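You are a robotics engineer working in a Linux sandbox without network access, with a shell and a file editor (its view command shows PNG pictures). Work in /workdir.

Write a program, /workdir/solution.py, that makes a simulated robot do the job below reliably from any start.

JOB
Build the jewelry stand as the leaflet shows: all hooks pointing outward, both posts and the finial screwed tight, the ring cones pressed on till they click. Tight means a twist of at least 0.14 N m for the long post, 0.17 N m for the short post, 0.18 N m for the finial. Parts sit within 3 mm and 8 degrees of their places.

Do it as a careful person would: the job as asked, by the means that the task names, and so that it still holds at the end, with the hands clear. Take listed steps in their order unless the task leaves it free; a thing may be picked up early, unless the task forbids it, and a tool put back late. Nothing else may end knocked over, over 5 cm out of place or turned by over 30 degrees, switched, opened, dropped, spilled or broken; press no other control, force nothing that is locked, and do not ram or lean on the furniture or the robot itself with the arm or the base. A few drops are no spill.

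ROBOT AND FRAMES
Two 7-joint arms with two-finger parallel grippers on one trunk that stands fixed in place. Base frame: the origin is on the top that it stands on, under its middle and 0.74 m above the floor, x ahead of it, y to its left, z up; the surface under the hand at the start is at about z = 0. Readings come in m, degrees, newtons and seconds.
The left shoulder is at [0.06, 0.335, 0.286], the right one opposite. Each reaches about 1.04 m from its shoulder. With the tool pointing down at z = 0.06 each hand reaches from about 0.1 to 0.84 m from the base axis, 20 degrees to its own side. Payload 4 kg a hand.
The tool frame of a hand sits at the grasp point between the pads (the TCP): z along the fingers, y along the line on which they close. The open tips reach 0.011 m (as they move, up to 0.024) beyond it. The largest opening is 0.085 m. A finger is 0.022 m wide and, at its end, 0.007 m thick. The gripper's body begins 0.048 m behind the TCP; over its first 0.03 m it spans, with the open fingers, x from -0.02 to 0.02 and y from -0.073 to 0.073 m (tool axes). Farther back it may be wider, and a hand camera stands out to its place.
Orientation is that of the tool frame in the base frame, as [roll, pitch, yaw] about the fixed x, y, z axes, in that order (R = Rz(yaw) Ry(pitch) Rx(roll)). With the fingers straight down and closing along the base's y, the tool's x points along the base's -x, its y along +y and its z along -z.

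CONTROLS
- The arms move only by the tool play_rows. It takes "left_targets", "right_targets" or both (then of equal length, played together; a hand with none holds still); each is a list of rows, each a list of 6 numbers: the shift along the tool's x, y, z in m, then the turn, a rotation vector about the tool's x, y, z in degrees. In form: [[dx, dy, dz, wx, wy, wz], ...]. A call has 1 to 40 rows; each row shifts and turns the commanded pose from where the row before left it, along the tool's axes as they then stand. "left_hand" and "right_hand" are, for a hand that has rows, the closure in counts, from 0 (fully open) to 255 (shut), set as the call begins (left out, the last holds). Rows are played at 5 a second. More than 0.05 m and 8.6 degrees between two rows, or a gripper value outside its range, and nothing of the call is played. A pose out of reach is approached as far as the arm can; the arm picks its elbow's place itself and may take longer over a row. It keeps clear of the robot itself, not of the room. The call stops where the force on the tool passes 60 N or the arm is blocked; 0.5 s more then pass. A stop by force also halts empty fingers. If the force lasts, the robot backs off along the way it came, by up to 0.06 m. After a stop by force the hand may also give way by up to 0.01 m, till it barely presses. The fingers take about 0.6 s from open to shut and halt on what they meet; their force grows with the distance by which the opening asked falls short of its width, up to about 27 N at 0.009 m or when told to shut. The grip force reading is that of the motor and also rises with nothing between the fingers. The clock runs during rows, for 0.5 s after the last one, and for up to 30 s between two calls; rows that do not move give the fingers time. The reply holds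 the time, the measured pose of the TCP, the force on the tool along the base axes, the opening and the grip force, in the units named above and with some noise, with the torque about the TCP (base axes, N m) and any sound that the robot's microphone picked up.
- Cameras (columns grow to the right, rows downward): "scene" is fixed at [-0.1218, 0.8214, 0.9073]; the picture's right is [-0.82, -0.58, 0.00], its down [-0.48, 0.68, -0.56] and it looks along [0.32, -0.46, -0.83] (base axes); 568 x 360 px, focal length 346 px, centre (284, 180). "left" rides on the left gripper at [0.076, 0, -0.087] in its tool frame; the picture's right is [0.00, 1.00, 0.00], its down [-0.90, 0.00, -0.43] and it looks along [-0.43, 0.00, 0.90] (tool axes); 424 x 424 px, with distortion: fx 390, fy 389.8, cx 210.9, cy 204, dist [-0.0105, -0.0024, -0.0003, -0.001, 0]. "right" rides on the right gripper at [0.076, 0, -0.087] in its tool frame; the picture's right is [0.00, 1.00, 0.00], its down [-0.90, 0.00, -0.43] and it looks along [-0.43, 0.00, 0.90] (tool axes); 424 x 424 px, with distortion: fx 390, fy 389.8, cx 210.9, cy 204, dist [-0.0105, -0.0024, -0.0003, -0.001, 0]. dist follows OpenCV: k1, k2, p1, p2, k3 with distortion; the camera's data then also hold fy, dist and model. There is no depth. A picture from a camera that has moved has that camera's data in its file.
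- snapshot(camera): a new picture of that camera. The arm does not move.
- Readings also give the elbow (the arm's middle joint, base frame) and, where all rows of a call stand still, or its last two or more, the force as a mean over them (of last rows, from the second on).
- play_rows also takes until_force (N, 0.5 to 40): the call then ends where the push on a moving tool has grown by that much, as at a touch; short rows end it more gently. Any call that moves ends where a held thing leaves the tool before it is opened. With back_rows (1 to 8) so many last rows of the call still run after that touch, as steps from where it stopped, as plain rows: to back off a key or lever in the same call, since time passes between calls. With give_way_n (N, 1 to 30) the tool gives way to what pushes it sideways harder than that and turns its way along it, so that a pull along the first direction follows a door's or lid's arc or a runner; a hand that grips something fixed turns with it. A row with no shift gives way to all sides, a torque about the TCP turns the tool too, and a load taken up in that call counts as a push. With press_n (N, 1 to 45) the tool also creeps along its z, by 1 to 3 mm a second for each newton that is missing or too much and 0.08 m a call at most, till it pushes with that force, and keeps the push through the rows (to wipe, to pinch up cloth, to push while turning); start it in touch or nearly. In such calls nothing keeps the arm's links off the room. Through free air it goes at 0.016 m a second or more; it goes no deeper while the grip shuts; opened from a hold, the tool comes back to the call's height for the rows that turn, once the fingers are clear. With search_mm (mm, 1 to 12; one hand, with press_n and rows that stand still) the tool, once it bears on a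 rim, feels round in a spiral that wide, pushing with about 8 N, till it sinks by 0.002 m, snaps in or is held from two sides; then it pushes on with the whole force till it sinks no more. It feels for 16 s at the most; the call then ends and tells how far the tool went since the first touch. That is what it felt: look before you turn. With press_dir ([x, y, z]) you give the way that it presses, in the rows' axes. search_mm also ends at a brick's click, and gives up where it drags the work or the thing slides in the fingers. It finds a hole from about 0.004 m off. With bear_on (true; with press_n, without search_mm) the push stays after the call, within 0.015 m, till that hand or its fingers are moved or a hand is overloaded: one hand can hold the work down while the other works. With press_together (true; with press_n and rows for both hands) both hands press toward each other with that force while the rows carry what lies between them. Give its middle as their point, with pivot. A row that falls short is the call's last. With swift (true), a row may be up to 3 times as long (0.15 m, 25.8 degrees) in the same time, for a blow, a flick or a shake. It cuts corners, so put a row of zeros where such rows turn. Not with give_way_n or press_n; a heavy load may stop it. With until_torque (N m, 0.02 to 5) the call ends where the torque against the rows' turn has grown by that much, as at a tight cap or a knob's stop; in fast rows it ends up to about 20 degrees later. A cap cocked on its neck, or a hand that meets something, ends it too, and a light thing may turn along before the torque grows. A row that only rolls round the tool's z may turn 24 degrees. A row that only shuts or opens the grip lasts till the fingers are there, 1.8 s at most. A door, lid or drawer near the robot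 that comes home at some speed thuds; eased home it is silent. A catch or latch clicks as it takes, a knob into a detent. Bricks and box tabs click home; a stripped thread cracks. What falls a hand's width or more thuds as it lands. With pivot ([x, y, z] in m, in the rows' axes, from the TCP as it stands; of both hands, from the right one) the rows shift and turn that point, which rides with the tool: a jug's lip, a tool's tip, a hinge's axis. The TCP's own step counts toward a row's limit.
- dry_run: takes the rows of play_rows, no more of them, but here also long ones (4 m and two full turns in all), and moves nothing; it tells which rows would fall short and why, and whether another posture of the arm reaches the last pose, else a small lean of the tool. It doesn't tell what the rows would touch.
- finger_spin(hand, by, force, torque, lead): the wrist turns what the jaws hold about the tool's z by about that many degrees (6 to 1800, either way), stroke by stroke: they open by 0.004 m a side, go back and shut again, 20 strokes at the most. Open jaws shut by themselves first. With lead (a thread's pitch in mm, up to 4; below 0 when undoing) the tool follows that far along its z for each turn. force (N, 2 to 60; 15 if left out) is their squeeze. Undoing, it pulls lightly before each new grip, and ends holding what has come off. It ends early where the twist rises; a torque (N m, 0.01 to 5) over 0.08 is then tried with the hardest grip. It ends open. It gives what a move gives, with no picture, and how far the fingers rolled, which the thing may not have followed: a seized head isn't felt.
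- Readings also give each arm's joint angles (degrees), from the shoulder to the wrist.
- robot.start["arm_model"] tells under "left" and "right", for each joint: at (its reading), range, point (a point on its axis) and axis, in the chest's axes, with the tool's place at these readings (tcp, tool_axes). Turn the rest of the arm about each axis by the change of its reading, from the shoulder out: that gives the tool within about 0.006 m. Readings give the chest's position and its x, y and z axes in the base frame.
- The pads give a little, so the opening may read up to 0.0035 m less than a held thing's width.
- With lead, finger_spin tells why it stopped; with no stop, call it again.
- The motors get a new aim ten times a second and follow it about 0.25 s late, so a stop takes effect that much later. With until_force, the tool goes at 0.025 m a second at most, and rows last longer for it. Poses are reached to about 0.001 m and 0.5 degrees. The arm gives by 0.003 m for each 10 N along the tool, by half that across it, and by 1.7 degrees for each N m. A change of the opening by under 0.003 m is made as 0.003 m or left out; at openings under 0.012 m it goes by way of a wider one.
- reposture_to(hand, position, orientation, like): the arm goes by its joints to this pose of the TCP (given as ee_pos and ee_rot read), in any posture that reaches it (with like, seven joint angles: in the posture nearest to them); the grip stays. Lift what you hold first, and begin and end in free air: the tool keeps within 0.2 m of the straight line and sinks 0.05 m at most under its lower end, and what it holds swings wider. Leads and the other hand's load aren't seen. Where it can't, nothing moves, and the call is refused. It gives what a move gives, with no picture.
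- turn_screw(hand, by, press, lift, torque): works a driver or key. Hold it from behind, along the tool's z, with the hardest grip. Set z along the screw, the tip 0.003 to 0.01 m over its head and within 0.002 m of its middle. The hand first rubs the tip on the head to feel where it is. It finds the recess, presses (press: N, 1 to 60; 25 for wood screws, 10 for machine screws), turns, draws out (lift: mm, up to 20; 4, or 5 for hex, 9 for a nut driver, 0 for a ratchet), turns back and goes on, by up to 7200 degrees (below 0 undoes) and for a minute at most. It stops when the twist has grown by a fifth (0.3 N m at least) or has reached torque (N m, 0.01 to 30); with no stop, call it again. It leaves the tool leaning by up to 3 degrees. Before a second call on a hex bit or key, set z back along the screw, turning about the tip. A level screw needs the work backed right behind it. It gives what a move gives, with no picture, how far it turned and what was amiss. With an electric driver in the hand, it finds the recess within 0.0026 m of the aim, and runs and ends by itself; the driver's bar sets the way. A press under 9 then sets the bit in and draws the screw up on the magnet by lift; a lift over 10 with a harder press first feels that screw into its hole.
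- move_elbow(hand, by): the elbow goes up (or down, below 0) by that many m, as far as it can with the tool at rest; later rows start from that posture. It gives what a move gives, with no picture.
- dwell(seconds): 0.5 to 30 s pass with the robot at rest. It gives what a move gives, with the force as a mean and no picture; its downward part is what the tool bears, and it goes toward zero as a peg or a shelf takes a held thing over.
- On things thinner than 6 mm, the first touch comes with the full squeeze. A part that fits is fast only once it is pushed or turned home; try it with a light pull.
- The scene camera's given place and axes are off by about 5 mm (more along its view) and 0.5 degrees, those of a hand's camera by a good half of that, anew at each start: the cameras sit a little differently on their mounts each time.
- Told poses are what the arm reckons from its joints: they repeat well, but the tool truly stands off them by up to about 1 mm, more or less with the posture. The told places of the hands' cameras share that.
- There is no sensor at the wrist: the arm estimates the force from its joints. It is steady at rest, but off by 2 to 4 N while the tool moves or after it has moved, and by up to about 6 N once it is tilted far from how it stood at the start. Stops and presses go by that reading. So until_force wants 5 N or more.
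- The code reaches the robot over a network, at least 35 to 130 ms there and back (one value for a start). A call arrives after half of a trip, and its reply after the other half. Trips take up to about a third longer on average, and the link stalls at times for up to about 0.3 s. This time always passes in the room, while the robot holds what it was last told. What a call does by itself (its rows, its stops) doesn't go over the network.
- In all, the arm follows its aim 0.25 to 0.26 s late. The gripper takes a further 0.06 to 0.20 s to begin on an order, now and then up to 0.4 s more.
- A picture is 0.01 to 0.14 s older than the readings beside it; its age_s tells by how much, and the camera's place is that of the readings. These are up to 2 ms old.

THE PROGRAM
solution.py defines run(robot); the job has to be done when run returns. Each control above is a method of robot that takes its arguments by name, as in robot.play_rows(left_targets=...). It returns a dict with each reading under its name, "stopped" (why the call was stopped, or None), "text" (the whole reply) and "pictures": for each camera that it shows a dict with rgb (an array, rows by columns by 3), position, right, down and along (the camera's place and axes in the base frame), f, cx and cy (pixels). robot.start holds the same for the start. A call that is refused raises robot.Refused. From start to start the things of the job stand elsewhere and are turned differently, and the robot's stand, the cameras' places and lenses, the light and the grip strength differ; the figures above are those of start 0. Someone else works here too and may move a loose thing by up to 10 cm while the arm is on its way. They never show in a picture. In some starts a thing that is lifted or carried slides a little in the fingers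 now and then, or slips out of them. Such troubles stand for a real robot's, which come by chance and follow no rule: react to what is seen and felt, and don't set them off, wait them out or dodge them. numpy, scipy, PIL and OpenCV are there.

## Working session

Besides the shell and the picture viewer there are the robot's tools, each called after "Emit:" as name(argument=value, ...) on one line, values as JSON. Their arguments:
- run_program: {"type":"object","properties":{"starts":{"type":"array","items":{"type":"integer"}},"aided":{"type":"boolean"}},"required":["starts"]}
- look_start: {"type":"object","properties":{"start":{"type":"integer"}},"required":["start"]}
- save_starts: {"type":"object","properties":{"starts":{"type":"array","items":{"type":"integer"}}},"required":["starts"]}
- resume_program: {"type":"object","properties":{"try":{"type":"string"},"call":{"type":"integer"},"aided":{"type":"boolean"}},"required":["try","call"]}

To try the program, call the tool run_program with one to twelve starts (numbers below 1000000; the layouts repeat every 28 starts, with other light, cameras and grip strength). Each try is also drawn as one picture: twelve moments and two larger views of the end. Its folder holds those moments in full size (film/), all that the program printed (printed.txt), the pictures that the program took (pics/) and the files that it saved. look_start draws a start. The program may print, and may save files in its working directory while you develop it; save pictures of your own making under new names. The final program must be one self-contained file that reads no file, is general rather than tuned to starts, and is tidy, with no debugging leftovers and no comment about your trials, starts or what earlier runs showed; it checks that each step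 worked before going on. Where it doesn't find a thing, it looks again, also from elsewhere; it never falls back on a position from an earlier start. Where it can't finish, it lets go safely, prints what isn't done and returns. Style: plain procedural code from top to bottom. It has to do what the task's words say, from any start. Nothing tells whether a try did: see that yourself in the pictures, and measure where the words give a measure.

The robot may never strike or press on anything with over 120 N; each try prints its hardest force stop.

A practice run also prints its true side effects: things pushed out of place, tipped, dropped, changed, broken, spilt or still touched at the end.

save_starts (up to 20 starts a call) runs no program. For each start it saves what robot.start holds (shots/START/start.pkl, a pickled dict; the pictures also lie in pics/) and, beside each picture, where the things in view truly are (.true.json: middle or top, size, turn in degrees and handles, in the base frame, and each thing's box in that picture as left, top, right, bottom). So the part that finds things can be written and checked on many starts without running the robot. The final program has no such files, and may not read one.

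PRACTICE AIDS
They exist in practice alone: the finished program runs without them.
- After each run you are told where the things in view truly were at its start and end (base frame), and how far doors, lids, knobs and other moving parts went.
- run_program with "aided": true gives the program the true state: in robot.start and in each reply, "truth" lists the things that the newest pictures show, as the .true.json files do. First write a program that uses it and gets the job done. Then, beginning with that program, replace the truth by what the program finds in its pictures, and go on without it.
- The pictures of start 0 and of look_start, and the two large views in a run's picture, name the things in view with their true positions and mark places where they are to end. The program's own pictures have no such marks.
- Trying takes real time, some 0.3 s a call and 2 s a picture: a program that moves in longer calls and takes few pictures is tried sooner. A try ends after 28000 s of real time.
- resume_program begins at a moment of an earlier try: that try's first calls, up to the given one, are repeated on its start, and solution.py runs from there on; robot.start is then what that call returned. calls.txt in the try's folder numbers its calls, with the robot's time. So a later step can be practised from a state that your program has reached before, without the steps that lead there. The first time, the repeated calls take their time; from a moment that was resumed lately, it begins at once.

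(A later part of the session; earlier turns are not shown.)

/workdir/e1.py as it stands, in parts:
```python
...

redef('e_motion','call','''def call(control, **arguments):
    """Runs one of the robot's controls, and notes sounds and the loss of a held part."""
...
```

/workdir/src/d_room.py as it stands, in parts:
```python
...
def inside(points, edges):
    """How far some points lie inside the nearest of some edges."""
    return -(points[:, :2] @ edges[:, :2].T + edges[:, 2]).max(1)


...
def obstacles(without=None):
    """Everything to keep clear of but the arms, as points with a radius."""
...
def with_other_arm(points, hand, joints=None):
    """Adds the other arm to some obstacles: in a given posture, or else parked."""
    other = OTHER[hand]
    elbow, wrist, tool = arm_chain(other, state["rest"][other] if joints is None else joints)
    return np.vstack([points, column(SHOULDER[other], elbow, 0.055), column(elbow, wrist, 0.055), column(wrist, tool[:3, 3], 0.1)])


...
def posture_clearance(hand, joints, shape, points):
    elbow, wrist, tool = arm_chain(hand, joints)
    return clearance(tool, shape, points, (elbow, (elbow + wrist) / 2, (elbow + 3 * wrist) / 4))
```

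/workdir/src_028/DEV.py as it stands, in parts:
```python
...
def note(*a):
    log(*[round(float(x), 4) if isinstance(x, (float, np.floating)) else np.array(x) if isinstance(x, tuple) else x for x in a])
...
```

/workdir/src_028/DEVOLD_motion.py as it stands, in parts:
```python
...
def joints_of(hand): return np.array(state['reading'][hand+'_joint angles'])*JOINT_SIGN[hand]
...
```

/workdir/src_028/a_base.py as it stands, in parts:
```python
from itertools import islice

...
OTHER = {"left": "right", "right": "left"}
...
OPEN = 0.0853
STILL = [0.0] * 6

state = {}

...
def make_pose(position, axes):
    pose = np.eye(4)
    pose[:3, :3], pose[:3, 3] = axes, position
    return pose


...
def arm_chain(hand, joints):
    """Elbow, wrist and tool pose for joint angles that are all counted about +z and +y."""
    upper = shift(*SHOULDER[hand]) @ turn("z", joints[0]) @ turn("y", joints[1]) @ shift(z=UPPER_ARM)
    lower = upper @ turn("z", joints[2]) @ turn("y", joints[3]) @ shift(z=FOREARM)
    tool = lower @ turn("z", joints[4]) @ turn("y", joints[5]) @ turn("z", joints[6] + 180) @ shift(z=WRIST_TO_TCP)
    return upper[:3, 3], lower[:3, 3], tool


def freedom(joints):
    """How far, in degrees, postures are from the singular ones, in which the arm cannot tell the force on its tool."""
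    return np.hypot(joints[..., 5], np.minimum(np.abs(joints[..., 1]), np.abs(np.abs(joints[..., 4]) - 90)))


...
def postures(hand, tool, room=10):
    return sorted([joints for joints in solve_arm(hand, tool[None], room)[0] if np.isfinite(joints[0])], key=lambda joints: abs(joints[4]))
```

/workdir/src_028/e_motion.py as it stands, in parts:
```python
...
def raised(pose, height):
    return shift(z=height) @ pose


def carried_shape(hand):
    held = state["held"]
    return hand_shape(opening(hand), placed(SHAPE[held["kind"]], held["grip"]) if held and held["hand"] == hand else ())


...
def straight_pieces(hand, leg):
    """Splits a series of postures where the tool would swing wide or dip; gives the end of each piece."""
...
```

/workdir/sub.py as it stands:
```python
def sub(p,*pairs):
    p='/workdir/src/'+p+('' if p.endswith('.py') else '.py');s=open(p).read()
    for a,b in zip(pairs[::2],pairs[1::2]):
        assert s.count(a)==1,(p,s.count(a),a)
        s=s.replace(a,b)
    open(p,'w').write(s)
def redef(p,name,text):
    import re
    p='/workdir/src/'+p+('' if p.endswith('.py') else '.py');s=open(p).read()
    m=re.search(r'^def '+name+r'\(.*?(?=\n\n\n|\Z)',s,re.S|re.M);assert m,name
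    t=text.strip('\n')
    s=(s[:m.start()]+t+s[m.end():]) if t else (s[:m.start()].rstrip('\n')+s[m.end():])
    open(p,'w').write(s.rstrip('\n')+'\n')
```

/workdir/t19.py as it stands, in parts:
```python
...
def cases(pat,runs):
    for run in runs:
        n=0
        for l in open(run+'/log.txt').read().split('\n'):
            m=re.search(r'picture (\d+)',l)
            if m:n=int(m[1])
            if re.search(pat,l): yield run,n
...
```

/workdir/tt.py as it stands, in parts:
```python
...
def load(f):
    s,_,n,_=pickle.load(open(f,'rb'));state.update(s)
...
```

```bash
cd /workdir && cat src/j_building.py; cat src/DEV.py src/T_a.py
```

```text
# ---------------------------------------------------------------- building the stand

STEPS = ["mirror", "dish", "cone", "long post", "six-way hub", "long hook", "short post", "four-way hub", "short hook", "finial"]
SEATS = {
    "mirror": [shift(SLOT[0] / 1000, SLOT[1] / 1000, SLAB_TOP) @ turn("z", yaw) for yaw in (0, 180)],
    "dish": [shift(RING[0] / 1000, RING[1] / 1000, SLAB_TOP)],
    "cone": [shift(x / 1000, y / 1000, SLAB_TOP) for x, y in PEGS],
    "long post": [shift(z=SLAB_TOP)],
    "six-way hub": [shift(z=0.088) @ turn("z", yaw) for yaw in range(0, 360, 60)],
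    "long hook": [turn("z", yaw) @ shift(0.04, 0, 0.101) for yaw in range(0, 360, 60)],
    "short post": [shift(z=0.114)],
    "four-way hub": [shift(z=0.154) @ turn("z", yaw) for yaw in range(0, 360, 90)],
    "short hook": [turn("z", yaw) @ shift(0.04, 0, 0.167) for yaw in range(0, 360, 90)],
    "finial": [shift(z=0.18)],
}
ENTRY = {"mirror": 0.014, "dish": 0.006, "cone": 0.007, "long post": 0.012, "short post": 0.012, "finial": 0.012,
         "six-way hub": 0.038, "four-way hub": 0.038, "long hook": 0.0115, "short hook": 0.0115}
SCREWED = ("long post", "short post", "finial")
STANDS_PROUD = {"long post": 0.005, "short post": 0.005, "finial": 0.0075, "cone": 0.0015}
PITCH, TIGHT = 1.25, 0.26
CLAMPED = {"short post": "six-way hub", "finial": "four-way hub"}
DRAG = {"six-way hub": 0.5, "four-way hub": 6}
CARRIER = {"long hook": "six-way hub", "short hook": "four-way hub"}


def open_seats(kind):
    """The poses that are still to be filled by a part of this kind; those of hooks go with their hub."""
    seats = [state["slab"]["pose"] @ seat for seat in SEATS[kind]]
    if kind in CARRIER:
        hub = fitted(CARRIER[kind])[0]
        seats = [hub["pose"] @ inverse(SEATS[hub["kind"]][0]) @ seat for seat in SEATS[kind]]
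    return [seat for seat in seats if all(gap(seat, thing["pose"])[0] > 0.015 for thing in fitted(kind))]


def nearest_seat(kind, pose):
    options = [option for seat in open_seats(kind) for option in alike(kind, seat, 2)]
    return min(options, key=lambda option: np.dot(gap(option, pose), [1000, 1]))


def insert(held, seat, attempt):
    """Lowers the held part into its seat, feeling for it if need be; tells whether it went in.

    A hook is tried a little to either side instead, because rubbing on its socket would turn the hub."""
    hand, kind, entry = held["hand"], held["kind"], ENTRY[held["kind"]]
    stop = STANDS_PROUD.get(kind, 0)
    sidesteps = [(0, 1.2, -1.2), (0.6, -0.6, 2.2, -2.2), (0,)][attempt] if kind in CARRIER else (0,)

    def height():
        note("at", (tool_pose(hand) @ held["grip"])[:3, 3] - seat[:3, 3])
        return (tool_pose(hand) @ held["grip"])[2, 3] - seat[2, 3] - stop

    move(hand, raised(seat @ inverse(held["grip"]), entry + 0.014), step=0.012)
    for sidestep in sidesteps:
        tool = seat @ shift(y=sidestep / 1000) @ inverse(held["grip"])
        if not move(hand, raised(tool, entry + 0.004), step=0.003, until_force=8 if sidestep == sidesteps[0] else 30)["stopped"]:
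            move(hand, *[raised(tool, entry - depth / 1000) for depth in range(-2, 4)], raised(tool, stop - 0.003), step=0.002, until_force=7)
        if height() < entry - stop - 0.002:
            break
    else:
        if len(sidesteps) > 1:
            return False
    slid = np.clip(height() + stop - entry - 0.0005, 0, 0.005) * (kind in SCREWED)
    entry, stop = entry + slid, stop + slid
    for _ in range(2):
        if height() < 0.0025:
            return True
        play(hand, [STILL] * 10, press_n=8, press_dir=(-tool[2, :3]).tolist(), search_mm=3 + 2 * attempt)
        if height() > entry - stop - 0.002:
            break
    return height() < 0.0025


def screw_tight(part):
    """Turns a part down its thread till it bears, then tightens it; gives the twist that was reached."""
    state["held"], rolled, reached, torque = None, 0, 0, TIGHT
    for _ in range(9):
        reply = call("finger_spin", hand=part["hand"], by=1100, torque=0.1, lead=PITCH)
        rolled += reply.get("fingers rolled", 0)
        if "twist" in str(reply["stopped"]):
            if "twist" in str(call("finger_spin", hand=part["hand"], by=60, torque=torque)["stopped"]):
                return torque
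            reached, torque = 0.1, max(torque - 0.02, 0.21)
        if rolled > 2800:
            break
    return reached


def press_on(hand, spot, force, step=0.0015):
    """Presses straight down on a spot with shut fingers."""
    if opening(hand) > 0.002:
        set_jaws(hand, 0)
    tool = tool_pose(hand)
    lean = -tool[2, :3]
    corner = 0.0053 * lean + [0.00575 * np.clip(lean[0] / 0.3, -1, 1), 0, tip_reach(0) - 0.0053]
    touch = shift(*(spot - apply(tool, corner))) @ tool
    move(hand, raised(touch, 0.003), step=0.004)
    move(hand, raised(touch, -0.02), step=step, until_force=force)
    note("pressed", tool_pose(hand)[:3, 3] - touch[:3, 3])
    move(hand, raised(touch, 0.02), step=0.008)


def press_cone(cone):
    """Presses on a cone's tip, harder each time, till it clicks."""
    for force, step in ((22, 0.0015), (36, 0.0015), (40, 0.003)):
        if "snap" not in state["heard"]:
            press_on(cone["hand"], apply(cone["pose"], [0, 0, SHAPE["cone"][0][:, 2].max()]), force, step)
    if "snap" not in state["heard"]: note("NO SNAP")


def seen_in_seat(part, views):
    """The pose that some views show for a fitted part: its seat, or stuck above it; None if it is not there."""
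    seat, sights = part["pose"], [sight_of(view, part) for view in views]
    _, match, shown = fit(sights, seat, (0.5, 0.5, 0.7, 2, 2, 3), None, (5, 3, 2))
    guesses = [seat @ shift(z=height) for height in (0.003, 0.006, 0.009, 0.012)]
    guesses += [seat @ turn("x", tilt) @ shift(z=height) for tilt in (15, -15, 30, -30) for height in (0.005, 0.009) if part["kind"] in HOOKS]
    stuck, better, _ = best_fit(sights, guesses, (1, 1, 2, 4, 4, 4), None, (8, 5, 3, 2))
    note("sits", part["kind"], match, shown, "stuck", better, stuck[:3, 3] - seat[:3, 3], gap(stuck, seat)[1])
    if better > max(0.55, match + 0.15) and stuck[2, 3] > seat[2, 3] + 0.002:
        return stuck
    return seat if match > 0.45 else None


def make_sure(part, place):
    """Checks that a part has stayed in its seat, in doubt from two sides. A hook that stands proud is pressed down."""
    hand, kind = part["hand"], part["kind"]
    for _ in range(3):
        open_jaws(hand)
        views = [look(hand)]
        track_stand(views[0], part["pose"][:3, 3])
        if seen_in_seat(part, views) is part["pose"]:
            return
        views.append(look_at(middle_of(part), 0.27))
        track_stand(views[1], part["pose"][:3, 3])
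        pose = seen_in_seat(part, views)
        if pose is None:
            forget(part)
            raise Trouble(f"the {kind} did not stay in its seat")
        if pose is part["pose"] or kind in (*SCREWED, "cone"):
            return
        if kind not in CARRIER or gap(pose, part["pose"])[1] > 12:
            break
        approach(place)
        press_on(hand, apply(pose, [0, 0, 0.018]), 8)
        rise(hand, 0.03)
    part.update(pose=pose, fitted=False, trust=CERTAIN)
    raise Trouble(f"the {kind} is stuck above its seat")


def fit_part(place):
    """Puts the held part into its seat and makes it fast. One that has slid in the fingers is first gripped anew."""
    held = state["held"]
    hand, kind = held["hand"], held["kind"]
    approach(place)
    state["heard"] = ""
    for attempt in range(3):
        view = look(hand)
        track_stand(view, place["pose"][:3, 3])
        if not measure_grip(view) and kind != "mirror" and held.get("regrips", 0) < 2:
            held.update(grasp=held["grasp"] | {"fits": False}, regrips=held.get("regrips", 0) + 1)
            raise Trouble(f"the {kind} sits badly in the fingers")
        seat = nearest_seat(kind, place["pose"])
        checkpoint("seat")
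        if insert(held, seat, attempt):
            break
        move(hand, raised(tool_pose(hand), 0.02), raised(seat @ inverse(held["grip"]), HOVER), step=0.01)
    else:
        held.update(grasp=held["grasp"] | {"fits": kind == "mirror"}, regrips=0)
        raise Trouble(f"the {kind} does not go into its seat")
    held.update(pose=seat, fitted=True)
    if kind in SCREWED:
        held["twist"] = screw_tight(held)
        note("TWIST", held["twist"])
    let_go(held, 0.072 if kind == "cone" else HOVER)
    if kind == "cone":
        press_cone(held)
    make_sure(held, place)
    if held.get("twist") == 0:
        held["fitted"] = False
        raise Trouble(f"the {kind} does not catch its thread")


def turn_hub(hub, angle):
    """Grips a fitted hub from above and turns it, with its hooks, about the post. It is watched, as it may slip in the jaws."""
    goal = hub["pose"] @ turn("z", angle)
    steps = plan(hub, [goal])
    if not steps:
        raise Trouble(f"the {hub['kind']} cannot be reached")
    note("TURN", angle)
    grip(hub, steps[0])
    hand, axis = hub["hand"], hub["pose"][:3, 3]
    for _ in range(4):
        track_hub(look(hand))
        tool, angle = tool_pose(hand), wrap(heading(goal[:3, 0]) - heading(hub["pose"][:3, 0]))
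        if abs(angle) < 0.8:
            break
        move(hand, *[about(axis, part) @ tool for part in np.linspace(0, angle, int(abs(angle) / 5) + 2)[1:]])
        move_things(tier(hub), about(axis, heading((tool_pose(hand) @ inverse(tool))[:3, 0])))
    let_go(hub)
    open_jaws(hand)
    track_stand(look(hand), axis)


def misalignment(hub):
    return wrap(heading(state["slab"]["pose"][:3, 0]) - heading(hub["pose"][:3, 0]), PERIOD[hub["kind"]])


def check_fitted(parts, spot):
    """Makes sure that some fitted parts are all still there; one that several views do not show is struck off."""
    for _ in range(3):
        view = look_at(spot, 0.3)
        track_stand(view, spot)
        parts = [part for part in parts if seen_in_seat(part, [view]) is None]
        if not parts:
            return
    for part in parts:
        forget(part)
    raise Trouble(f"a {parts[0]['kind']} has left its seat")


def align_hub(hub):
    """Turns a hub into line with the slab, allowing for the screw on top to drag it along a little."""
    check_fitted(tier(hub)[1:], apply(hub["pose"], [0, 0, 0.02]))
    hub["turns"], angle = hub.get("turns", 0) + 1, misalignment(hub) + DRAG[hub["kind"]]
    hub["aligned"] = abs(angle) < 0.6 + 0.6 * hub["turns"]
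    note("ALIGN", angle)
    if not hub["aligned"]:
        turn_hub(hub, angle)


def deliver(kind):
    """Carries the held part to its seat or to where it is gripped anew."""
    held = state["held"]
    steps = held["kind"] == kind and plan(held, open_seats(kind))
    if steps and len(steps) == 2:
        return fit_part(steps[1])
    steps = steps or plan(held)
    if not steps:
        state["failed"].clear()
        held["grip"] = inverse(held["grasp"]["tool"])
        raise Trouble(f"there is nowhere to put the {held['kind']}")
    put_down(steps[1])


def helpful_turn(hub, planner):
    """An angle by which to turn a hub so that a plan can be made, or None."""
    parts, period = tier(hub), PERIOD[hub["kind"]]
    for angle in sorted(misalignment(hub) + np.arange(-180, 180, period / 2), key=abs)[1:]:
        change = about(hub["pose"][:3, 3], angle)
        move_things(parts, change)
        steps = planner()
        move_things(parts, inverse(change))
        if steps and plan(hub, [change @ hub["pose"]]):
            return angle
    return None


def pick_cost(thing, things):
    """How hard it would be to pick up a part if only some given things were about."""
    actual, state["things"] = state["things"], things
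    steps = plan(thing, least=SQUEEZE)
    state["things"] = actual
    return steps[0]["cost"] + steps[0]["grasp"]["cost"] if steps else np.inf


def cramped_part():
    """A loose part that the growing stand would box in before its turn has come, and the pick that takes it away; or None."""
    slab = state["slab"]["pose"]
    for thing in loose():
        if thing.get("rescues", 0) < 2 and np.linalg.norm(middle_of(thing) - slab[:3, 3]) < 0.25:
            kinds = STEPS[:STEPS.index(thing["kind"]) + (COUNT[thing["kind"]] > 1)]
            stand = [{"kind": kind, "pose": slab @ seat, "fitted": True} for kind in kinds for seat in SEATS[kind][:COUNT[kind]]]
            later = pick_cost(thing, fitted() + stand)
            steps = later > 150 and later > pick_cost(thing, fitted()) + 100 and plan(thing, least=SQUEEZE)
            thing["rescues"] = thing.get("rescues", 0) + (1 if steps else 2)
            if steps:
                note("RESCUE", thing["kind"], middle_of(thing), later, steps[0]["cost"])
                return thing, steps[0]
    return None


def make_way(thing):
    """For a part that cannot be fitted as things stand: turns its hub, looks at it again, or else gets it out into the open."""
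    hub = thing["kind"] in HOOKS and fitted(CARRIER[thing["kind"]])[0]
    angle = hub and plan(thing) and helpful_turn(hub, lambda: plan(thing, open_seats(thing["kind"])))
    if angle:
        return turn_hub(hub, angle)
    thing["snags"] = thing.get("snags", 0) + 1
    if thing["snags"] % 2:
        state["failed"] = [(hand, tool) for hand, tool in state["failed"] if thing["snags"] % 6 < 5 and gap(tool, thing["pose"])[0] < 0.05]
        view, thing["trust"] = look_at(middle_of(thing), 0.3), thing["trust"] * (thing["trust"] == CERTAIN)
        update_things(view)
        if not thing["trust"]:
            forget(thing)
        return None
    if pick_cost(thing, fitted()) + 100 < pick_cost(thing, state["things"]):
        distances = [(np.linalg.norm(middle_of(other) - middle_of(thing)), other) for other in loose() if other is not thing]
        for distance, other in sorted(distances, key=lambda entry: entry[0]):
            steps = distance < 0.12 and plan(other)
            if steps:
                note("NEIGHBOUR", other["kind"])
                return take(other, steps[0])
    steps, push = plan(thing, least=SQUEEZE), thing["match"] > 0.62 and plan_shove(thing)
    if steps and not (push and thing["snags"] > 4):
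        note("SQUEEZE", thing["kind"], steps[0]["cost"])
        return take(thing, steps[0])
    angle = hub and not steps and gap(hub["pose"], thing["pose"])[0] < 0.17 and helpful_turn(hub, lambda: plan(thing, least=SQUEEZE))
    if angle:
        return turn_hub(hub, angle)
    if push:
        note("SHOVE", thing["kind"], push[2][3][:3, 2:].ravel(), push[2][-1][:3, 3])
        return shove(thing, *push)
    return search_for(thing["kind"])


def fetch(kind):
    """Picks up the part of this kind that is easiest to fit."""
    options = []
    for thing in sorted(loose(kind), key=lambda other: (other is not state["last"], -other["trust"])):
        steps = plan(thing, open_seats(kind))
        if steps:
            options.append((sum(step["cost"] + REGRIP_COST / 2 for step in steps) + 1000 * (1 - thing["match"]), thing, steps))
            if thing is state["last"]:
                break
    if options:
        _, thing, steps = min(options, key=lambda option: option[0])
        note("PLAN", kind, [(s["hand"][0], [i for i, g in enumerate(GRASPS[kind]) if g is s["grasp"]], s["skew"], round(s["cost"]), s["pose"][:2, 3].round(2).tolist()) for s in steps])
        return take(thing, steps[0])
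    make_way(min(loose(kind), key=lambda thing: (thing.get("snags", 0), -thing["match"])))
    raise Trouble(f"there was no way to fit a {kind}")


def examine_oddities(kind, views, most):
    """While a part is missing, takes a close look at the things in some views that might be it."""
    spots = [(match, spot) for view in views for match, odd_kind, spot in view["oddities"] if odd_kind == kind]
    for _ in range(most):
        taken = cKDTree([middle_of(thing) for thing in state["things"]] + state["examined"][-6:])
        spots = [(match, spot) for match, spot in spots if taken.query(spot)[0] > 0.03]
        if spots and known(kind) < COUNT[kind]:
            state["examined"].append(max(spots, key=lambda entry: entry[0])[1])
            examine(kind, state["examined"][-1])


def follow_hint():
    """Looks for a part that has gone missing near where it was last known."""
    (kind, spot), views = state["hints"].pop(), []
    for distance in (0.38, 0.5, 0.45):
        if known(kind) < COUNT[kind]:
            views.append(look_at(spot, distance))
            update_things(views[-1])
    examine_oddities(kind, views, 2)


def search_for(kind):
    state["sweeps"] += 1
    views = sweep_table([], state["sweeps"] % 3)
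    for view in views:
        update_things(view)
    examine_oddities(kind, views, 4)
    raise Trouble(f"a {kind} was missing")


def find_stand_again():
    """Finds the slab after it has been shifted."""
    slab = state["slab"]["pose"]
    view = look_at(slab[:3, 3], 0.5)
    free = usable_pixels(view, []) & ~cv2.dilate(tidy(view["brass"] + view["pink"] + view["teal"] > 0.5, 1), disc(2))
    poses = [thing["pose"] @ turn("z", yaw) for thing in search(view, "marble", free) for yaw in (0, 180)]
    pose = min(poses, key=lambda option: np.dot(gap(option, slab), [1000, 1]), default=None)
    if pose is None or gap(pose, slab)[0] > 0.15:
        raise Trouble("the slab is not where it was")
    note("SLAB", pose[:3, 3] - slab[:3, 3], gap(pose, slab))
    guesses = [level(pose @ shift(x=step / 1000) @ inverse(slab), slab[:3, 3]) for step in (0, 20, -20, 40, -40)]
    fits = [fit_brass(view, fitted(), guess, pose[:3, 3], (5, 5, 0.3, 0.1, 0.1, 2), placed(SHAPE["slab"], slab)) for guess in guesses]
    move_things(fitted(), level(max(fits, key=lambda option: option[1])[0], slab[:3, 3]))
    state["stand lost"] = False
    track_stand(view, pose[:3, 3])


def advance(kind):
    """Does the next thing that is needed to fit a part of this kind."""
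    hubs = [hub for hub in fitted(CLAMPED.get(kind)) if not hub.get("aligned")]
    if state["stand lost"]:
        find_stand_again()
    elif state["held"]:
        deliver(kind)
    elif state["hints"]:
        follow_hint()
    elif cramped := cramped_part():
        take(*cramped)
    elif hubs:
        align_hub(hubs[0])
    elif loose(kind):
        fetch(kind)
    else:
        search_for(kind)


# ======== development only
import pickle, time, traceback
LOG = open("log.txt", "w")
def log(*a):
    with np.printoptions(precision=4, suppress=True, linewidth=200):
        print("%7.1f" % state["reading"]["time"], *a, file=LOG, flush=True)
_call, _look = call, look
NCALL = [0]
def call(control, **arguments):
    NCALL[0] += 1
    try:
        r = _call(control, **arguments)
    except Blocked as e:
        NCALL[0] -= 1
        log("  REFUSED", control, np.round(arguments.get("position", 0), 3), np.round(arguments.get("like", 0)), "from", np.round(state["reading"].get(str(arguments.get("hand")) + "_joint angles", 0)), e)
        raise
    except Trouble as e:
        log("  #%d DROP" % NCALL[0], control, [l for l in state["reading"]["text"].split("\n") if "stopped" in l or "heard" in l or "width" in l or "ee_pos" in l])
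        raise
    h = arguments.get("hand") or ("left" if "left_targets" in arguments else "right")
    o = {k: v for k, v in arguments.items() if not k.endswith("targets") and k not in ("position", "orientation", "like", "hand")}
    extra = [l for l in r["text"].split("\n") if l and not l.startswith(("time", "left_", "right_", "chest")) and "joints allow" not in l]
    extra = [l.replace("the commanded pose now lies on the row's line, as far along as the tool got", "").replace("the force on the tool changed by as much as was asked", "FORCE") for l in extra]
    o = {k.replace("until_", "u").replace("left_", "").replace("right_", ""): v for k, v in o.items() if k != "press_dir"}
    dq = np.abs(np.array(r[h + "_joint angles"]) - arguments["like"]).max().round() if "like" in arguments else ""
    log("  #%d" % NCALL[0], control[:6], h[0], o or "", r[h + "_ee_pos"], "F", r[h + "_ft_force"], "w", r[h + "_gripper_width"], dq, extra or "")
    return r
NPIC = [0]
def look(hand):
    NCALL[0] += 1
    r = state["robot"].snapshot(camera=hand)
    p = r["pictures"][hand]
    NPIC[0] += 1
    state["truth"] = r.get("truth")
    log("  #%d" % NCALL[0], "picture", NPIC[0], hand)
    pickle.dump({"hand": hand, "picture": p, "width": opening(hand), "truth": r.get("truth"),
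                 "state": {k: state[k] for k in ("table tint", "mount", "mount error", "things", "held")}}, open("v%03d.pkl" % NPIC[0], "wb"))
    view, held = make_view(hand, p, opening(hand)), state["held"]
    if held:
        held["pose"] = view["tool"] @ held["grip"]
    return view | {"n": NPIC[0]}
def note(*a):
    log(*[round(float(x), 4) if isinstance(x, (float, np.floating)) else np.array(x) if isinstance(x, tuple) else x for x in a])
def checkpoint(name, **extra):
    log("CHECKPOINT", name, NCALL[0])
    pickle.dump(({k: v for k, v in state.items() if k != "robot"}, extra, NCALL[0], NPIC[0]), open("c%04d.pkl" % NCALL[0], "wb"))
def restore(robot, path):
    s, extra, NCALL[0], NPIC[0] = pickle.load(open(path, "rb"))
    state.update({"examined": [], "failed": [], "hints": [], "heard": "", "last": None, "stand lost": False, "sweeps": 0, "rest": {hand: np.array([np.sign(SHOULDER[hand][1]) * 60, 0, 0, 70, 0, 100, 0]) for hand in HANDS}} | s, robot=robot)
    return extra
RESUME = None
def run(robot):
    t0, left = time.time(), []
    try:
        if RESUME:
            restore(robot, RESUME)
        else:
            survey(begin(robot))
            note("FOUND", {k: n for k in SHAPE for n in [sum(t["kind"] == k for t in state["things"])] if n != COUNT[k]})
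        while True:
            try:
                build()
                note("HUBS", [misalignment(h) for h in fitted("six-way hub", "four-way hub")])
                break
            except Trouble as e:
                kind = unfinished()[0]
                log("GAVE UP", e)
                left.append(kind)
                break
        checkpoint("leave")
        leave()
    except Exception:
        log(traceback.format_exc())
        left.append("CRASH")
    checkpoint("end")
    print(left, round(state["reading"]["time"]), round(time.time() - t0))
```

```bash
cd /workdir && cat dv.py && python - <<'E'
from sub import *
redef('e_motion','routes','''
def line(start, end):
    return np.linspace(start, end, int(np.abs(end - start).max() / 3) + 3)


def grown_way(start, goal, is_clear):
    """The stops on a way between two postures that is found by growing a tree of random moves from each; or None."""
    random, trees = state["random"], [[[start]], [[goal]]]
    low, high = [min(start[0], goal[0]) - 30, -25, 0, 20, -160, -108, -160], [max(start[0], goal[0]) + 30, 70, 0, 135, 160, 108, 160]

    def grow(tree, target, most):
        branch = min(tree, key=lambda stops: np.abs((stops[-1] - target) * [3, 3, 0, 2, 1, 2, 0.5]).sum())
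        steps = list(takewhile(is_clear, line(branch[-1], target)[1:most]))
        tree += [branch + steps[-1:]] * bool(steps)
        return branch + steps[-1:]

    for turn_of in range(600):
        first = grow(trees[turn_of % 2], random.uniform(low, high), 16)
        second = grow(trees[1 - turn_of % 2], first[-1], None)
        if np.allclose(first[-1], second[-1]):
            stops, way = (first + second[-2::-1])[::1 - 2 * (turn_of % 2)], [start]
            while len(stops) > 1:
                stops = stops[next(i for i in range(len(stops) - 1, 0, -1) if i == 1 or all(map(is_clear, line(stops[0], stops[i])[1:]))):]
                way.append(stops[0])
            return way[1:-1]
    return None


def routes(hand, goal):
    """Series of postures by which the arm gets to a goal posture without touching anything, the low and roomy ones first."""
    start, shape, points = joints_of(hand), carried_shape(hand), with_other_arm(obstacles(), hand, joints_of(OTHER[hand]))
    at_ends = [(end, posture_clearance(hand, end, shape, points)) for end in (start, goal)]
    ends = np.array([arm_chain(hand, joints)[2][:3, 3] for joints in (start, goal)])

    def higher(joints, height, position=None):
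        tool = arm_chain(hand, joints)[2]
        options = postures(hand, raised(tool if position is None else make_pose(position, tool[:3, :3]), height), room=2)
        return min(options, key=lambda option: np.abs(option - joints).max(), default=joints)

    def folded(joints, lean, bend):
        return np.array([joints[0], lean, 0, bend, 0, 170 - lean - bend, joints[6]])

    def is_clear(joints, needed):
        needed = min(needed, *[room - 0.003 + 0.001 * np.abs(joints - end).max() for end, room in at_ends])
        over_table = not state["held"] or inside(arm_chain(hand, joints)[2][None, :3, 3], state["edges"])[0] > min(0.05, inside(ends, state["edges"]).min() - 0.01)
        return over_table and freedom(joints) > min(13, freedom(start) - 2) and posture_clearance(hand, joints, shape, points) >= needed

    def along_line(height, stops, bow):
        parts = np.arange(1, stops + 1) / (stops + 1)
        aside = bow * np.cross(ends[1] - ends[0], [0, 0, 1])
        return [higher(start + part * (goal - start), height, ends[0] + part * (ends[1] - ends[0]) + np.sin(np.pi * part) * aside) for part in parts]

    def legs(way):
        return [line(a, b) for a, b in zip([start, *way], [*way, goal])]

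    def pieces(way):
        return [joints for leg in legs(way) if np.ptp(leg, axis=0).max() > 0.1 for joints in straight_pieces(hand, leg)]

    low = [[]] + [along_line(height, stops, bow) for height in (0.015, 0.05) for stops in (1, 3) for bow in (0, 0.25, -0.25)]
    ways = [[higher((start + goal) / 2, height)] for height in (0.04, 0.12)] + [along_line(0.12, stops, 0) for stops in (1, 3)]
    for height in (0.08, 0.16, 0.26):
        first, last = higher(start, height), higher(goal, height)
        ways += [[first], [last], [first, last], [first, higher((first + last) / 2, height, ends.mean(0)), last]]
    for lean, bend in ((20, 85), (0, 85), (-20, 100)):
        middle = [folded(start, lean, bend), folded(goal, lean, bend)]
        ways += [middle[:1], middle[1:], middle, [higher(start, 0.12), *middle, higher(goal, 0.12)]]
    for needed, group in ((0.02, low), (0.012, low), (0.02, ways), (0.008, ways)):
        for way in group:
            samples = np.vstack([leg[1:] for leg in legs(way)])
            if all(is_clear(joints, needed) for offset in range(4) for joints in samples[offset::4]):
                yield pieces(way)
    for needed in (0.02, 0.014, 0.008):
        way = grown_way(start, goal, lambda joints: is_clear(joints, needed))
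        note("GROWN", needed, way and len(way))
        if way is not None:
            yield pieces(way)
''')
sub('a_base','from itertools import islice','from itertools import islice, takewhile')
E
grep -n "def begin" -A22 src/g_survey.py
```

```text
import pickle,glob,time,sys,json,os
for f in sorted(glob.glob('/workdir/src/[a-z]_*.py')): exec(compile(open(f).read(),f,'exec'))
from mont import mont
from truth import truth
np.set_printoptions(precision=4,suppress=True,linewidth=170)
def rpose(g,h): return make_pose(g[h+'_ee_pos'],Rotation.from_euler('xyz',g[h+'_ee_rot'],degrees=True).as_matrix())
def fresh():
    state.clear();state.update({'slab':None,'held':None,'table tint':{},'mount':{},'mount error':{}})
def told(p): return make_pose(p['position'],Rotation.from_matrix(np.array([p['right'],p['down'],p['along']]).T).as_matrix())
def old(path):
    r=pickle.load(open(path,'rb'));h=list(r['pictures'])[0];p=r['pictures'][h];g=r['reading']
    state['mount'].setdefault(h,inverse(rpose(g,h))@told(p))
    v=make_view(h,p,g[h+'_gripper_width']);v['truth']=r.get('truth');return v
def bgr(v,z=1,g=.7): return cv2.resize((255*(v['rgb'][...,::-1]/255)**g).astype(np.uint8),None,fx=z,fy=z,interpolation=cv2.INTER_CUBIC)
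def draw(im,v,solids,z=1,col=(0,0,255),free=None):
    for p in ((contour(v,solids,v['free'] if free is None else free)[1]+.5)*z-.5).round().astype(int): cv2.circle(im,tuple(map(int,p)),0,col,1)
def classes(v):
    im=np.zeros(v['rgb'].shape,np.float32)
    for k,c in dict(table=(0,70,0),brass=(0,200,255),wood=(30,70,150),pink=(255,0,255),teal=(255,200,0),metal=(120,0,0),pale=(120,120,120)).items(): im+=v[k][...,None]*c
    return (im*(0.4+0.6*v['free'][...,None])).clip(0,255).astype(np.uint8)
fresh()
NAMES={'marble slab':'slab','earring dish':'dish','two-sided mirror':'mirror','ring cone':'cone'}
def loadv(run,n,cal=None,restore=False):
    d=pickle.load(open(f'{run}/v{n:03d}.pkl','rb'))
    if restore: state.update(d['state']);state['slab']=next((t for t in state['things'] if t['kind']=='slab'),None)
    v=make_view(d['hand'],d['picture'],d['width']);v['truth']=d['truth'];v['n']=n;return v
def alltruth(run):
    T={}
    for f in sorted(glob.glob(run+'/v*.pkl')):
        for t in (pickle.load(open(f,'rb'))['truth'] or {'things':[]}): T[(t['name'],tuple(t['centre']))]=t
    return list(T.values())
def show_things(v,things,z=1):
    im=bgr(v,z)
    for t in things:
        draw(im,v,placed(SHAPE[t['kind']],t['pose']),z)
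        p=(project(v,middle_of(t)[None])[0]*z).astype(int)
        if abs(p).max()<5000: cv2.putText(im,t['kind'].replace('long ','L').replace('short ','S')[:5]+' %.2f'%t.get('match',0),(int(p[0])+8,int(p[1])),0,0.35,(0,255,255),1)
    cv2.putText(im,str(v.get('n')),(3,14),0,0.5,(0,255,255),1)
    return im
5:def begin(robot):
6-    state.update({"robot": robot, "reading": robot.start, "table tint": {}, "mount": {}, "mount error": {}, "lens": {},
7-                  "things": [], "eyes": [], "examined": [], "slab": None, "held": None, "parked": set(), "failed": [], "hints": [], "heard": "", "last": None, "stand lost": False, "sweeps": 0,
8-                  "leaflet": np.zeros((0, 3)), "rest": {hand: np.array([np.sign(SHOULDER[hand][1]) * 60, 0, 0, 70, 0, 100, 0]) for hand in HANDS},
9-                  "clutter": np.zeros(len(FINE_GRID), bool), "table": np.array([SHOULDER[hand][:2] for hand in HANDS])})
10-    views = [make_view("scene", robot.start["pictures"]["scene"])]
11-    for hand in HANDS:
12-        state["mount"][hand] = inverse(tool_pose(hand)) @ told_eye(robot.start["pictures"][hand])
13-        views.append(make_view(hand, robot.start["pictures"][hand], opening(hand)))
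14-        state["lens"][hand] = views[-1]["lens"]
15-    for view in views:
16-        widen_table(view)
17-    return views
18-
19-
20-def expected_view(hand, tool):
21-    return {"eye": tool @ state["mount"][hand], "lens": state["lens"][hand]}
22-
23-
24-def well_shown(view, points):
25-    pixels = project(view, points) - view["lens"][:2, 2]
26-    return (np.abs(pixels).max(1) < 165) & ((pixels[:, 1] < 50) | (np.abs(pixels[:, 0]) < 100))
27-
```

```bash
cd /workdir && python - <<'E'
from sub import *
sub('e_motion','random, trees = state["random"], [[[start]], [[goal]]]','trees = [[[start]], [[goal]]]','random.uniform(low, high)','RANDOM.uniform(low, high)')
sub('a_base','STILL = [0.0] * 6\n','STILL = [0.0] * 6\nRANDOM = np.random.default_rng(0)\n')
E
cat > t61.py <<'E'
exec(open('tt.py').read())
for hand,goal,s in pickle.load(open('tmp/cases.pkl','rb')):
    state.update(pickle.loads(s));t0=time.time()
    shape,points=carried_shape(hand),with_other_arm(obstacles(),hand,joints_of(OTHER[hand]))
    w=next(routes(hand,goal),None)
    print(hand,joints_of(hand).round(),goal.round(),[round(posture_clearance(hand,j,shape,points),3) for j in (joints_of(hand),goal)],state['held'] and state['held']['kind'],round(time.time()-t0,1))
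    for j in w or []: print('     ',j.round(),arm_chain(hand,j)[2][:3,2:].T.round(2).ravel())
E
python t61.py
```

```text
left [-51.   6.  -3. 110.   0.  63.  -6.] [ 48.  44.   0. 137. 149. -51.   1.] [0.03, np.float64(0.025)] None 1.7
      [-10.  24.  -2. 117.  35.  20.  -5.] [ 0.4   0.11 -0.91  0.55  0.29  0.14]
      [ 31.  42.  -0. 123.  71. -23.  -4.] [ 0.49 -0.13 -0.86  0.52  0.47  0.03]
      [ 55.  25.   0. 136. 148. -58.  44.] [ 0.08 -0.67 -0.74  0.25  0.35  0.14]
      [ 48.  44.   0. 137. 149. -51.   1.] [-0.15 -0.77 -0.62  0.21  0.3   0.08]
left [-77.  78.  -4.  30. -41.  32.  59.] [-91.  36.   0.  91.  48.  55.  72.] [0.03, 0.03] long hook 0.7
      [-74.  55.  -3.  44.  14.  22.  48.] [ 0.29 -0.8  -0.52  0.33 -0.55  0.31]
      [-77.  43.  -1.  73.  33.  44.  31.] [ 0.44 -0.31 -0.84  0.31 -0.32  0.2 ]
      [-86.  23.   0. 100.  45.  72.  28.] [ 0.66  0.15 -0.73  0.29 -0.05  0.27]
      [-91.  36.   0.  91.  48.  55.  72.] [ 0.6  -0.13 -0.79  0.24 -0.21  0.19]
right [64. 16.  3. 96. -1. 68. 88.] [59. 65.  0. 49. 20. 98. 30.] [0.03, np.float64(0.03)] None 0.9
      [ 54.  52.   0.  76. -28.  64.  48.] [ 0.26 -0.36 -0.89  0.48  0.02  0.07]
      [58. 61.  0. 54. 16. 90. 36.] [-0.44 -0.2  -0.87  0.26  0.16  0.09]
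      [59. 65.  0. 49. 20. 98. 30.] [-0.56 -0.27 -0.79  0.23  0.16  0.09]
left [ -30.   43.   -1.  114. -110.  -49.   32.] [-41.  50.   0.  56. -31. 108. -44.] [0.03, 0.03] short hook 1.0
      [-19.  -6.  -0.  92. -72. -49.  52.] [0.84 0.46 0.28 0.58 0.38 0.81]
      [-35.  28.  -0.  86. -31.  20.  28.] [ 0.5  -0.57 -0.65  0.61 -0.13  0.33]
      [-41.  50.   0.  56. -31. 108. -44.] [-0.71 -0.03 -0.71  0.31 -0.09  0.26]
left [-74.  72.  -2.  44. -58.  31.  78.] [-85.  40.   0.  83.  44.  62.  71.] [0.03, np.float64(0.023)] long hook 0.6
      [-75.  60.  -1.  44. -13.   8.  86.] [ 0.19 -0.91 -0.36  0.29 -0.6   0.31]
      [-66.  35.  -1.  81.  24.  42.  84.] [ 0.41 -0.27 -0.87  0.4  -0.23  0.22]
      [-57.  12.   0. 115.  58.  73.  82.] [ 0.64  0.5  -0.58  0.44  0.2   0.33]
      [-85.  40.   0.  83.  44.  62.  71.] [ 0.62 -0.   -0.79  0.29 -0.2   0.19]
right [ -73.   49.   -2.  134. -156.  -56.   -3.] [38. 63.  0. 52. 19. 91. 34.] [np.float64(0.009), 0.03] long hook 1.5
      [ -69.   37.   -0.   94. -104.  -80.    1.] [ 0.88  0.36 -0.3   0.51 -0.68  0.32]
      [-43.  21.  -0.  89. -25. -34.  14.] [ 0.86 -0.48  0.19  0.65 -0.78  0.63]
      [-60.  21.  -0. 101.  19.   5.  19.] [ 0.42 -0.68 -0.6   0.4  -0.9   0.33]
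      [ 2. 26. -0. 80. -6. 39. 22.] [ 0.57 -0.05 -0.82  0.72 -0.33  0.32]
      [29. 20. -0. 63. 31. 61. 27.] [ 0.28  0.68 -0.68  0.54  0.1   0.51]
      [38. 63.  0. 52. 19. 91. 34.] [-0.53  0.   -0.85  0.42  0.07  0.08]
left [-142.   38.   -2.  140.   48.   48.    1.] [-56.  42.   0. 116.   8. -24.  -4.] [np.float64(0.02), 0.03] finial 16.6
      [-139.   15.   -1.  121.    5.   68.  -49.] [ 0.37  0.22 -0.9  -0.07  0.19  0.18]
      [-163.  -21.    0.  109.   40.  102.  -51.] [ 0.36 -0.54 -0.76  0.01  0.11  0.46]
      [-68. -10.   0.  78. -21.  84.  78.] [-0.17 -0.55 -0.82  0.09 -0.04  0.56]
      [-56.  42.   0. 116.   8. -24.  -4.] [ 0.35 -0.61 -0.71  0.39 -0.19  0.09]
right [ 32.   4.   4. 114.   0.  63. -14.] [ -23.   28.    0.  130. -109.  -29.   44.] [np.float64(0.015), 0.03] four-way hub 1.4
      [ 35.   7.   3. 103. -24.  44.  30.] [ 0.55  0.07 -0.83  0.5  -0.1   0.34]
      [ -13.    6.    0.  134. -127.   19.   -4.] [ 0.68 -0.43 -0.6   0.51 -0.52  0.28]
      [ -23.   28.    0.  130. -109.  -29.   44.] [ 0.34  0.35 -0.87  0.45 -0.35  0.09]
right [ 64.  31.  -1. 105.   1.  44.  34.] [ -50.   51.    0.  109. -168.  -75.    5.] [0.03, 0.03] None 0.9
      [70. 19. -1. 87. -8. -2. 26.] [ 0.33  0.91 -0.24  0.32  0.36  0.52]
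      [ 12.  16.  -0. 112. -42. -42. -27.] [ 0.79  0.61 -0.06  0.66 -0.07  0.48]
      [ -50.   51.    0.  109. -168.  -75.    5.] [-0.36  0.74 -0.56  0.23 -0.43  0.08]
right [ -58.   50.   -1.  113. -162.  -72.    5.] [-25.  61.   0.  66.   3.  98.   4.] [0.03, 0.03] cone 0.8
      [-53.  24.  -1. 108. -95. -60.  -0.] [ 0.88  0.26 -0.39  0.57 -0.57  0.34]
      [-47.  -3.  -0. 103. -28. -48.  -6.] [ 0.78 -0.33  0.53  0.5  -0.64  0.81]
      [-32. -15.  -0. 110.  -4.  10. -11.] [ 0.82 -0.52 -0.25  0.48 -0.6   0.59]
      [-25.  61.   0.  66.   3.  98.   4.] [-0.61  0.35 -0.71  0.43 -0.49  0.08]
right [ 95.  48.   3. 100. 102. -44. -47.] [102.  54.   0. 103.  88. -54. -27.] [np.float64(0.005), np.float64(0.006)] None 0.4
      [ 81.  35.   0.  94. 113. -53.  10.] [ 0.77  0.16 -0.62  0.37  0.2   0.24]
      [102.  54.   0. 103.  88. -54. -27.] [ 0.74  0.42 -0.53  0.19  0.25  0.08]
```

```bash
cd /workdir && python - <<'E'
from sub import *
sub('e_motion','''    for needed in (0.02, 0.014, 0.008):
        way = grown_way(start, goal, lambda joints: is_clear(joints, needed))
''','''    for needed, rise_by in ((0.02, 0.15), (0.014, 0.3), (0.008, 0.5)):
        floor, ceiling = min(ends[:, 2].min() - 0.005, 0.1), ends[:, 2].max() + rise_by
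        way = grown_way(start, goal, lambda joints: floor < arm_chain(hand, joints)[2][2, 3] < ceiling and is_clear(joints, needed))
''')
E
V=1 python t61.py | cut -c1-150
```

```text
GROWN 0.02 2
left [-51.   6.  -3. 110.   0.  63.  -6.] [ 48.  44.   0. 137. 149. -51.   1.] [0.03, np.float64(0.025)] None 1.6
      [ -9.  18.  -2.  94.  13.  50. -23.] [ 0.34  0.1  -0.93  0.58  0.29  0.28]
      [ 30.  29.  -0.  79.  25.  37. -39.] [ 0.38  0.51 -0.77  0.62  0.74  0.32]
      [ 21.  24.  -0. 107.  66. -11. -18.] [ 0.8   0.12 -0.59  0.69  0.51  0.28]
      [ 12.  19.   0. 134. 104. -56.   1.] [ 0.24 -0.77 -0.59  0.41  0.15  0.22]
      [ 48.  44.   0. 137. 149. -51.   1.] [-0.15 -0.77 -0.62  0.21  0.3   0.08]
GROWN 0.02 3
left [-77.  78.  -4.  30. -41.  32.  59.] [-91.  36.   0.  91.  48.  55.  72.] [0.03, 0.03] long hook 0.8
      [-75.  38.  -1.  77.  -1.   9.  46.] [ 0.2  -0.8  -0.56  0.26 -0.45  0.31]
      [-72.  23.   0.  87.  -6.  26.  64.] [ 0.17 -0.66 -0.73  0.25 -0.32  0.34]
      [-78.  28.   0.  86.  53.  32.  62.] [ 0.55 -0.54 -0.63  0.33 -0.31  0.34]
      [-91.  36.   0.  91.  48.  55.  72.] [ 0.6  -0.13 -0.79  0.24 -0.21  0.19]
GROWN 0.02 2
right [64. 16.  3. 96. -1. 68. 88.] [59. 65.  0. 49. 20. 98. 30.] [0.03, np.float64(0.03)] None 1.1
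      [ 67.  35.   1. 104.  64.  23.  -4.] [-0.16  0.58 -0.8   0.18  0.27  0.15]
      [60. 62.  0. 52. 21. 90. 29.] [-0.5  -0.14 -0.85  0.23  0.2   0.09]
      [59. 65.  0. 49. 20. 98. 30.] [-0.56 -0.27 -0.79  0.23  0.16  0.09]
GROWN 0.02 2
left [ -30.   43.   -1.  114. -110.  -49.   32.] [-41.  50.   0.  56. -31. 108. -44.] [0.03, 0.03] short hook 1.9
      [ -32.   19.   -0.  101. -107.  -71.    8.] [ 0.61  0.68 -0.4   0.6   0.32  0.4 ]
      [-41.  28.  -0.  99. -77. -19.  18.] [ 0.81 -0.29 -0.51  0.65 -0.06  0.31]
      [-49.  36.   0.  97. -49.  31.  27.] [-0.02 -0.56 -0.83  0.37 -0.2   0.16]
      [-41.  50.   0.  56. -31. 108. -44.] [-0.71 -0.03 -0.71  0.31 -0.09  0.26]
GROWN 0.02 3
left [-74.  72.  -2.  44. -58.  31.  78.] [-85.  40.   0.  83.  44.  62.  71.] [0.03, np.float64(0.023)] long hook 0.8
      [-70.  46.  -1.  68. -14.  45.  55.] [-0.06 -0.4  -0.91  0.24 -0.35  0.17]
      [-75.  44.  -1.  73.   8.  47.  59.] [ 0.17 -0.24 -0.96  0.26 -0.3   0.15]
      [-82.  37.  -0.  80.  35.  50.  73.] [ 0.47 -0.23 -0.85  0.28 -0.27  0.21]
      [-85.  40.   0.  83.  44.  62.  71.] [ 0.62 -0.   -0.79  0.29 -0.2   0.19]
GROWN 0.02 3
right [ -73.   49.   -2.  134. -156.  -56.   -3.] [38. 63.  0. 52. 19. 91. 34.] [np.float64(0.009), 0.03] long hook 2.3
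      [ -70.   32.   -1.  115. -109.  -67.   16.] [ 0.81  0.3  -0.5   0.44 -0.61  0.23]
      [-42.  34.  -1.  99. -46.  11.  47.] [ 0.36 -0.53 -0.77  0.52 -0.81  0.18]
      [-28.  35.  -0.  91. -15.  49.  62.] [-0.02 -0.22 -0.97  0.49 -0.63  0.14]
      [-15.  36.   0.  84.  15.  87.  77.] [-0.36  0.36 -0.86  0.45 -0.35  0.2 ]
      [37. 46.  0. 56.  3. 92. 37.] [-0.23 -0.11 -0.97  0.48 -0.    0.21]
      [38. 63.  0. 52. 19. 91. 34.] [-0.53  0.   -0.85  0.42  0.07  0.08]
GROWN 0.02 None
GROWN 0.014 None
GROWN 0.008 None
left [-142.   38.   -2.  140.   48.   48.    1.] [-56.  42.   0. 116.   8. -24.  -4.] [np.float64(0.02), 0.03] finial 8.7
GROWN 0.02 2
right [ 32.   4.   4. 114.   0.  63. -14.] [ -23.   28.    0.  130. -109.  -29.   44.] [np.float64(0.015), 0.03] four-way hub 1.0
      [-13.  -1.   0. 110.  16.  25. -23.] [ 0.74 -0.05 -0.67  0.57 -0.41  0.4 ]
      [-33.  26.   0. 126. -40.   9.  43.] [ 0.24 -0.28 -0.93  0.41 -0.6   0.1 ]
      [ -23.   28.    0.  130. -109.  -29.   44.] [ 0.34  0.35 -0.87  0.45 -0.35  0.09]
GROWN 0.02 5
right [ 64.  31.  -1. 105.   1.  44.  34.] [ -50.   51.    0.  109. -168.  -75.    5.] [0.03, 0.03] None 1.0
      [ 31.  25.  -1. 108.  49.  47.  55.] [-0.13  0.56 -0.82  0.37  0.05  0.2 ]
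      [ 16.  30.  -0. 106.   6.  25.  45.] [ 0.32  0.13 -0.94  0.57 -0.17  0.14]
      [ 11.  37.  -0. 105. -22.  47.  -1.] [-0.06 -0.29 -0.96  0.48 -0.33  0.08]
      [-15.  35.  -0. 103. -82. -13.  17.] [ 0.71  0.04 -0.71  0.71 -0.43  0.18]
      [ -46.   32.    0.   93. -130.  -67.   14.] [ 0.49  0.5  -0.71  0.55 -0.52  0.24]
      [ -50.   51.    0.  109. -168.  -75.    5.] [-0.36  0.74 -0.56  0.23 -0.43  0.08]
GROWN 0.02 4
right [ -58.   50.   -1.  113. -162.  -72.    5.] [-25.  61.   0.  66.   3.  98.   4.] [0.03, 0.03] cone 0.6
      [-47.  42.  -1. 103. -96. -66. -47.] [ 0.77  0.51 -0.39  0.61 -0.51  0.22]
      [-36.  35.  -0.  97. -60.   2. -30.] [ 0.57 -0.45 -0.69  0.62 -0.75  0.2 ]
      [-30.  38.  -0. 101.  32.  -5.  -4.] [ 0.59 -0.39 -0.71  0.64 -0.68  0.16]
      [-38.  48.   0.  71.  -4.  75.  12.] [-0.24  0.09 -0.97  0.45 -0.66  0.11]
      [-25.  61.   0.  66.   3.  98.   4.] [-0.61  0.35 -0.71  0.43 -0.49  0.08]
GROWN 0.02 2
right [ 95.  48.   3. 100. 102. -44. -47.] [102.  54.   0. 103.  88. -54. -27.] [np.float64(0.005), np.float64(0.006)] None 1.1
      [ 90.  38.   2. 104.  84. -52. -80.] [ 0.76  0.47 -0.45  0.28  0.27  0.23]
      [ 96.  48.   0. 100. 108. -51.  12.] [ 0.72  0.21 -0.66  0.23  0.21  0.1 ]
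      [102.  54.   0. 103.  88. -54. -27.] [ 0.74  0.42 -0.53  0.19  0.25  0.08]
```

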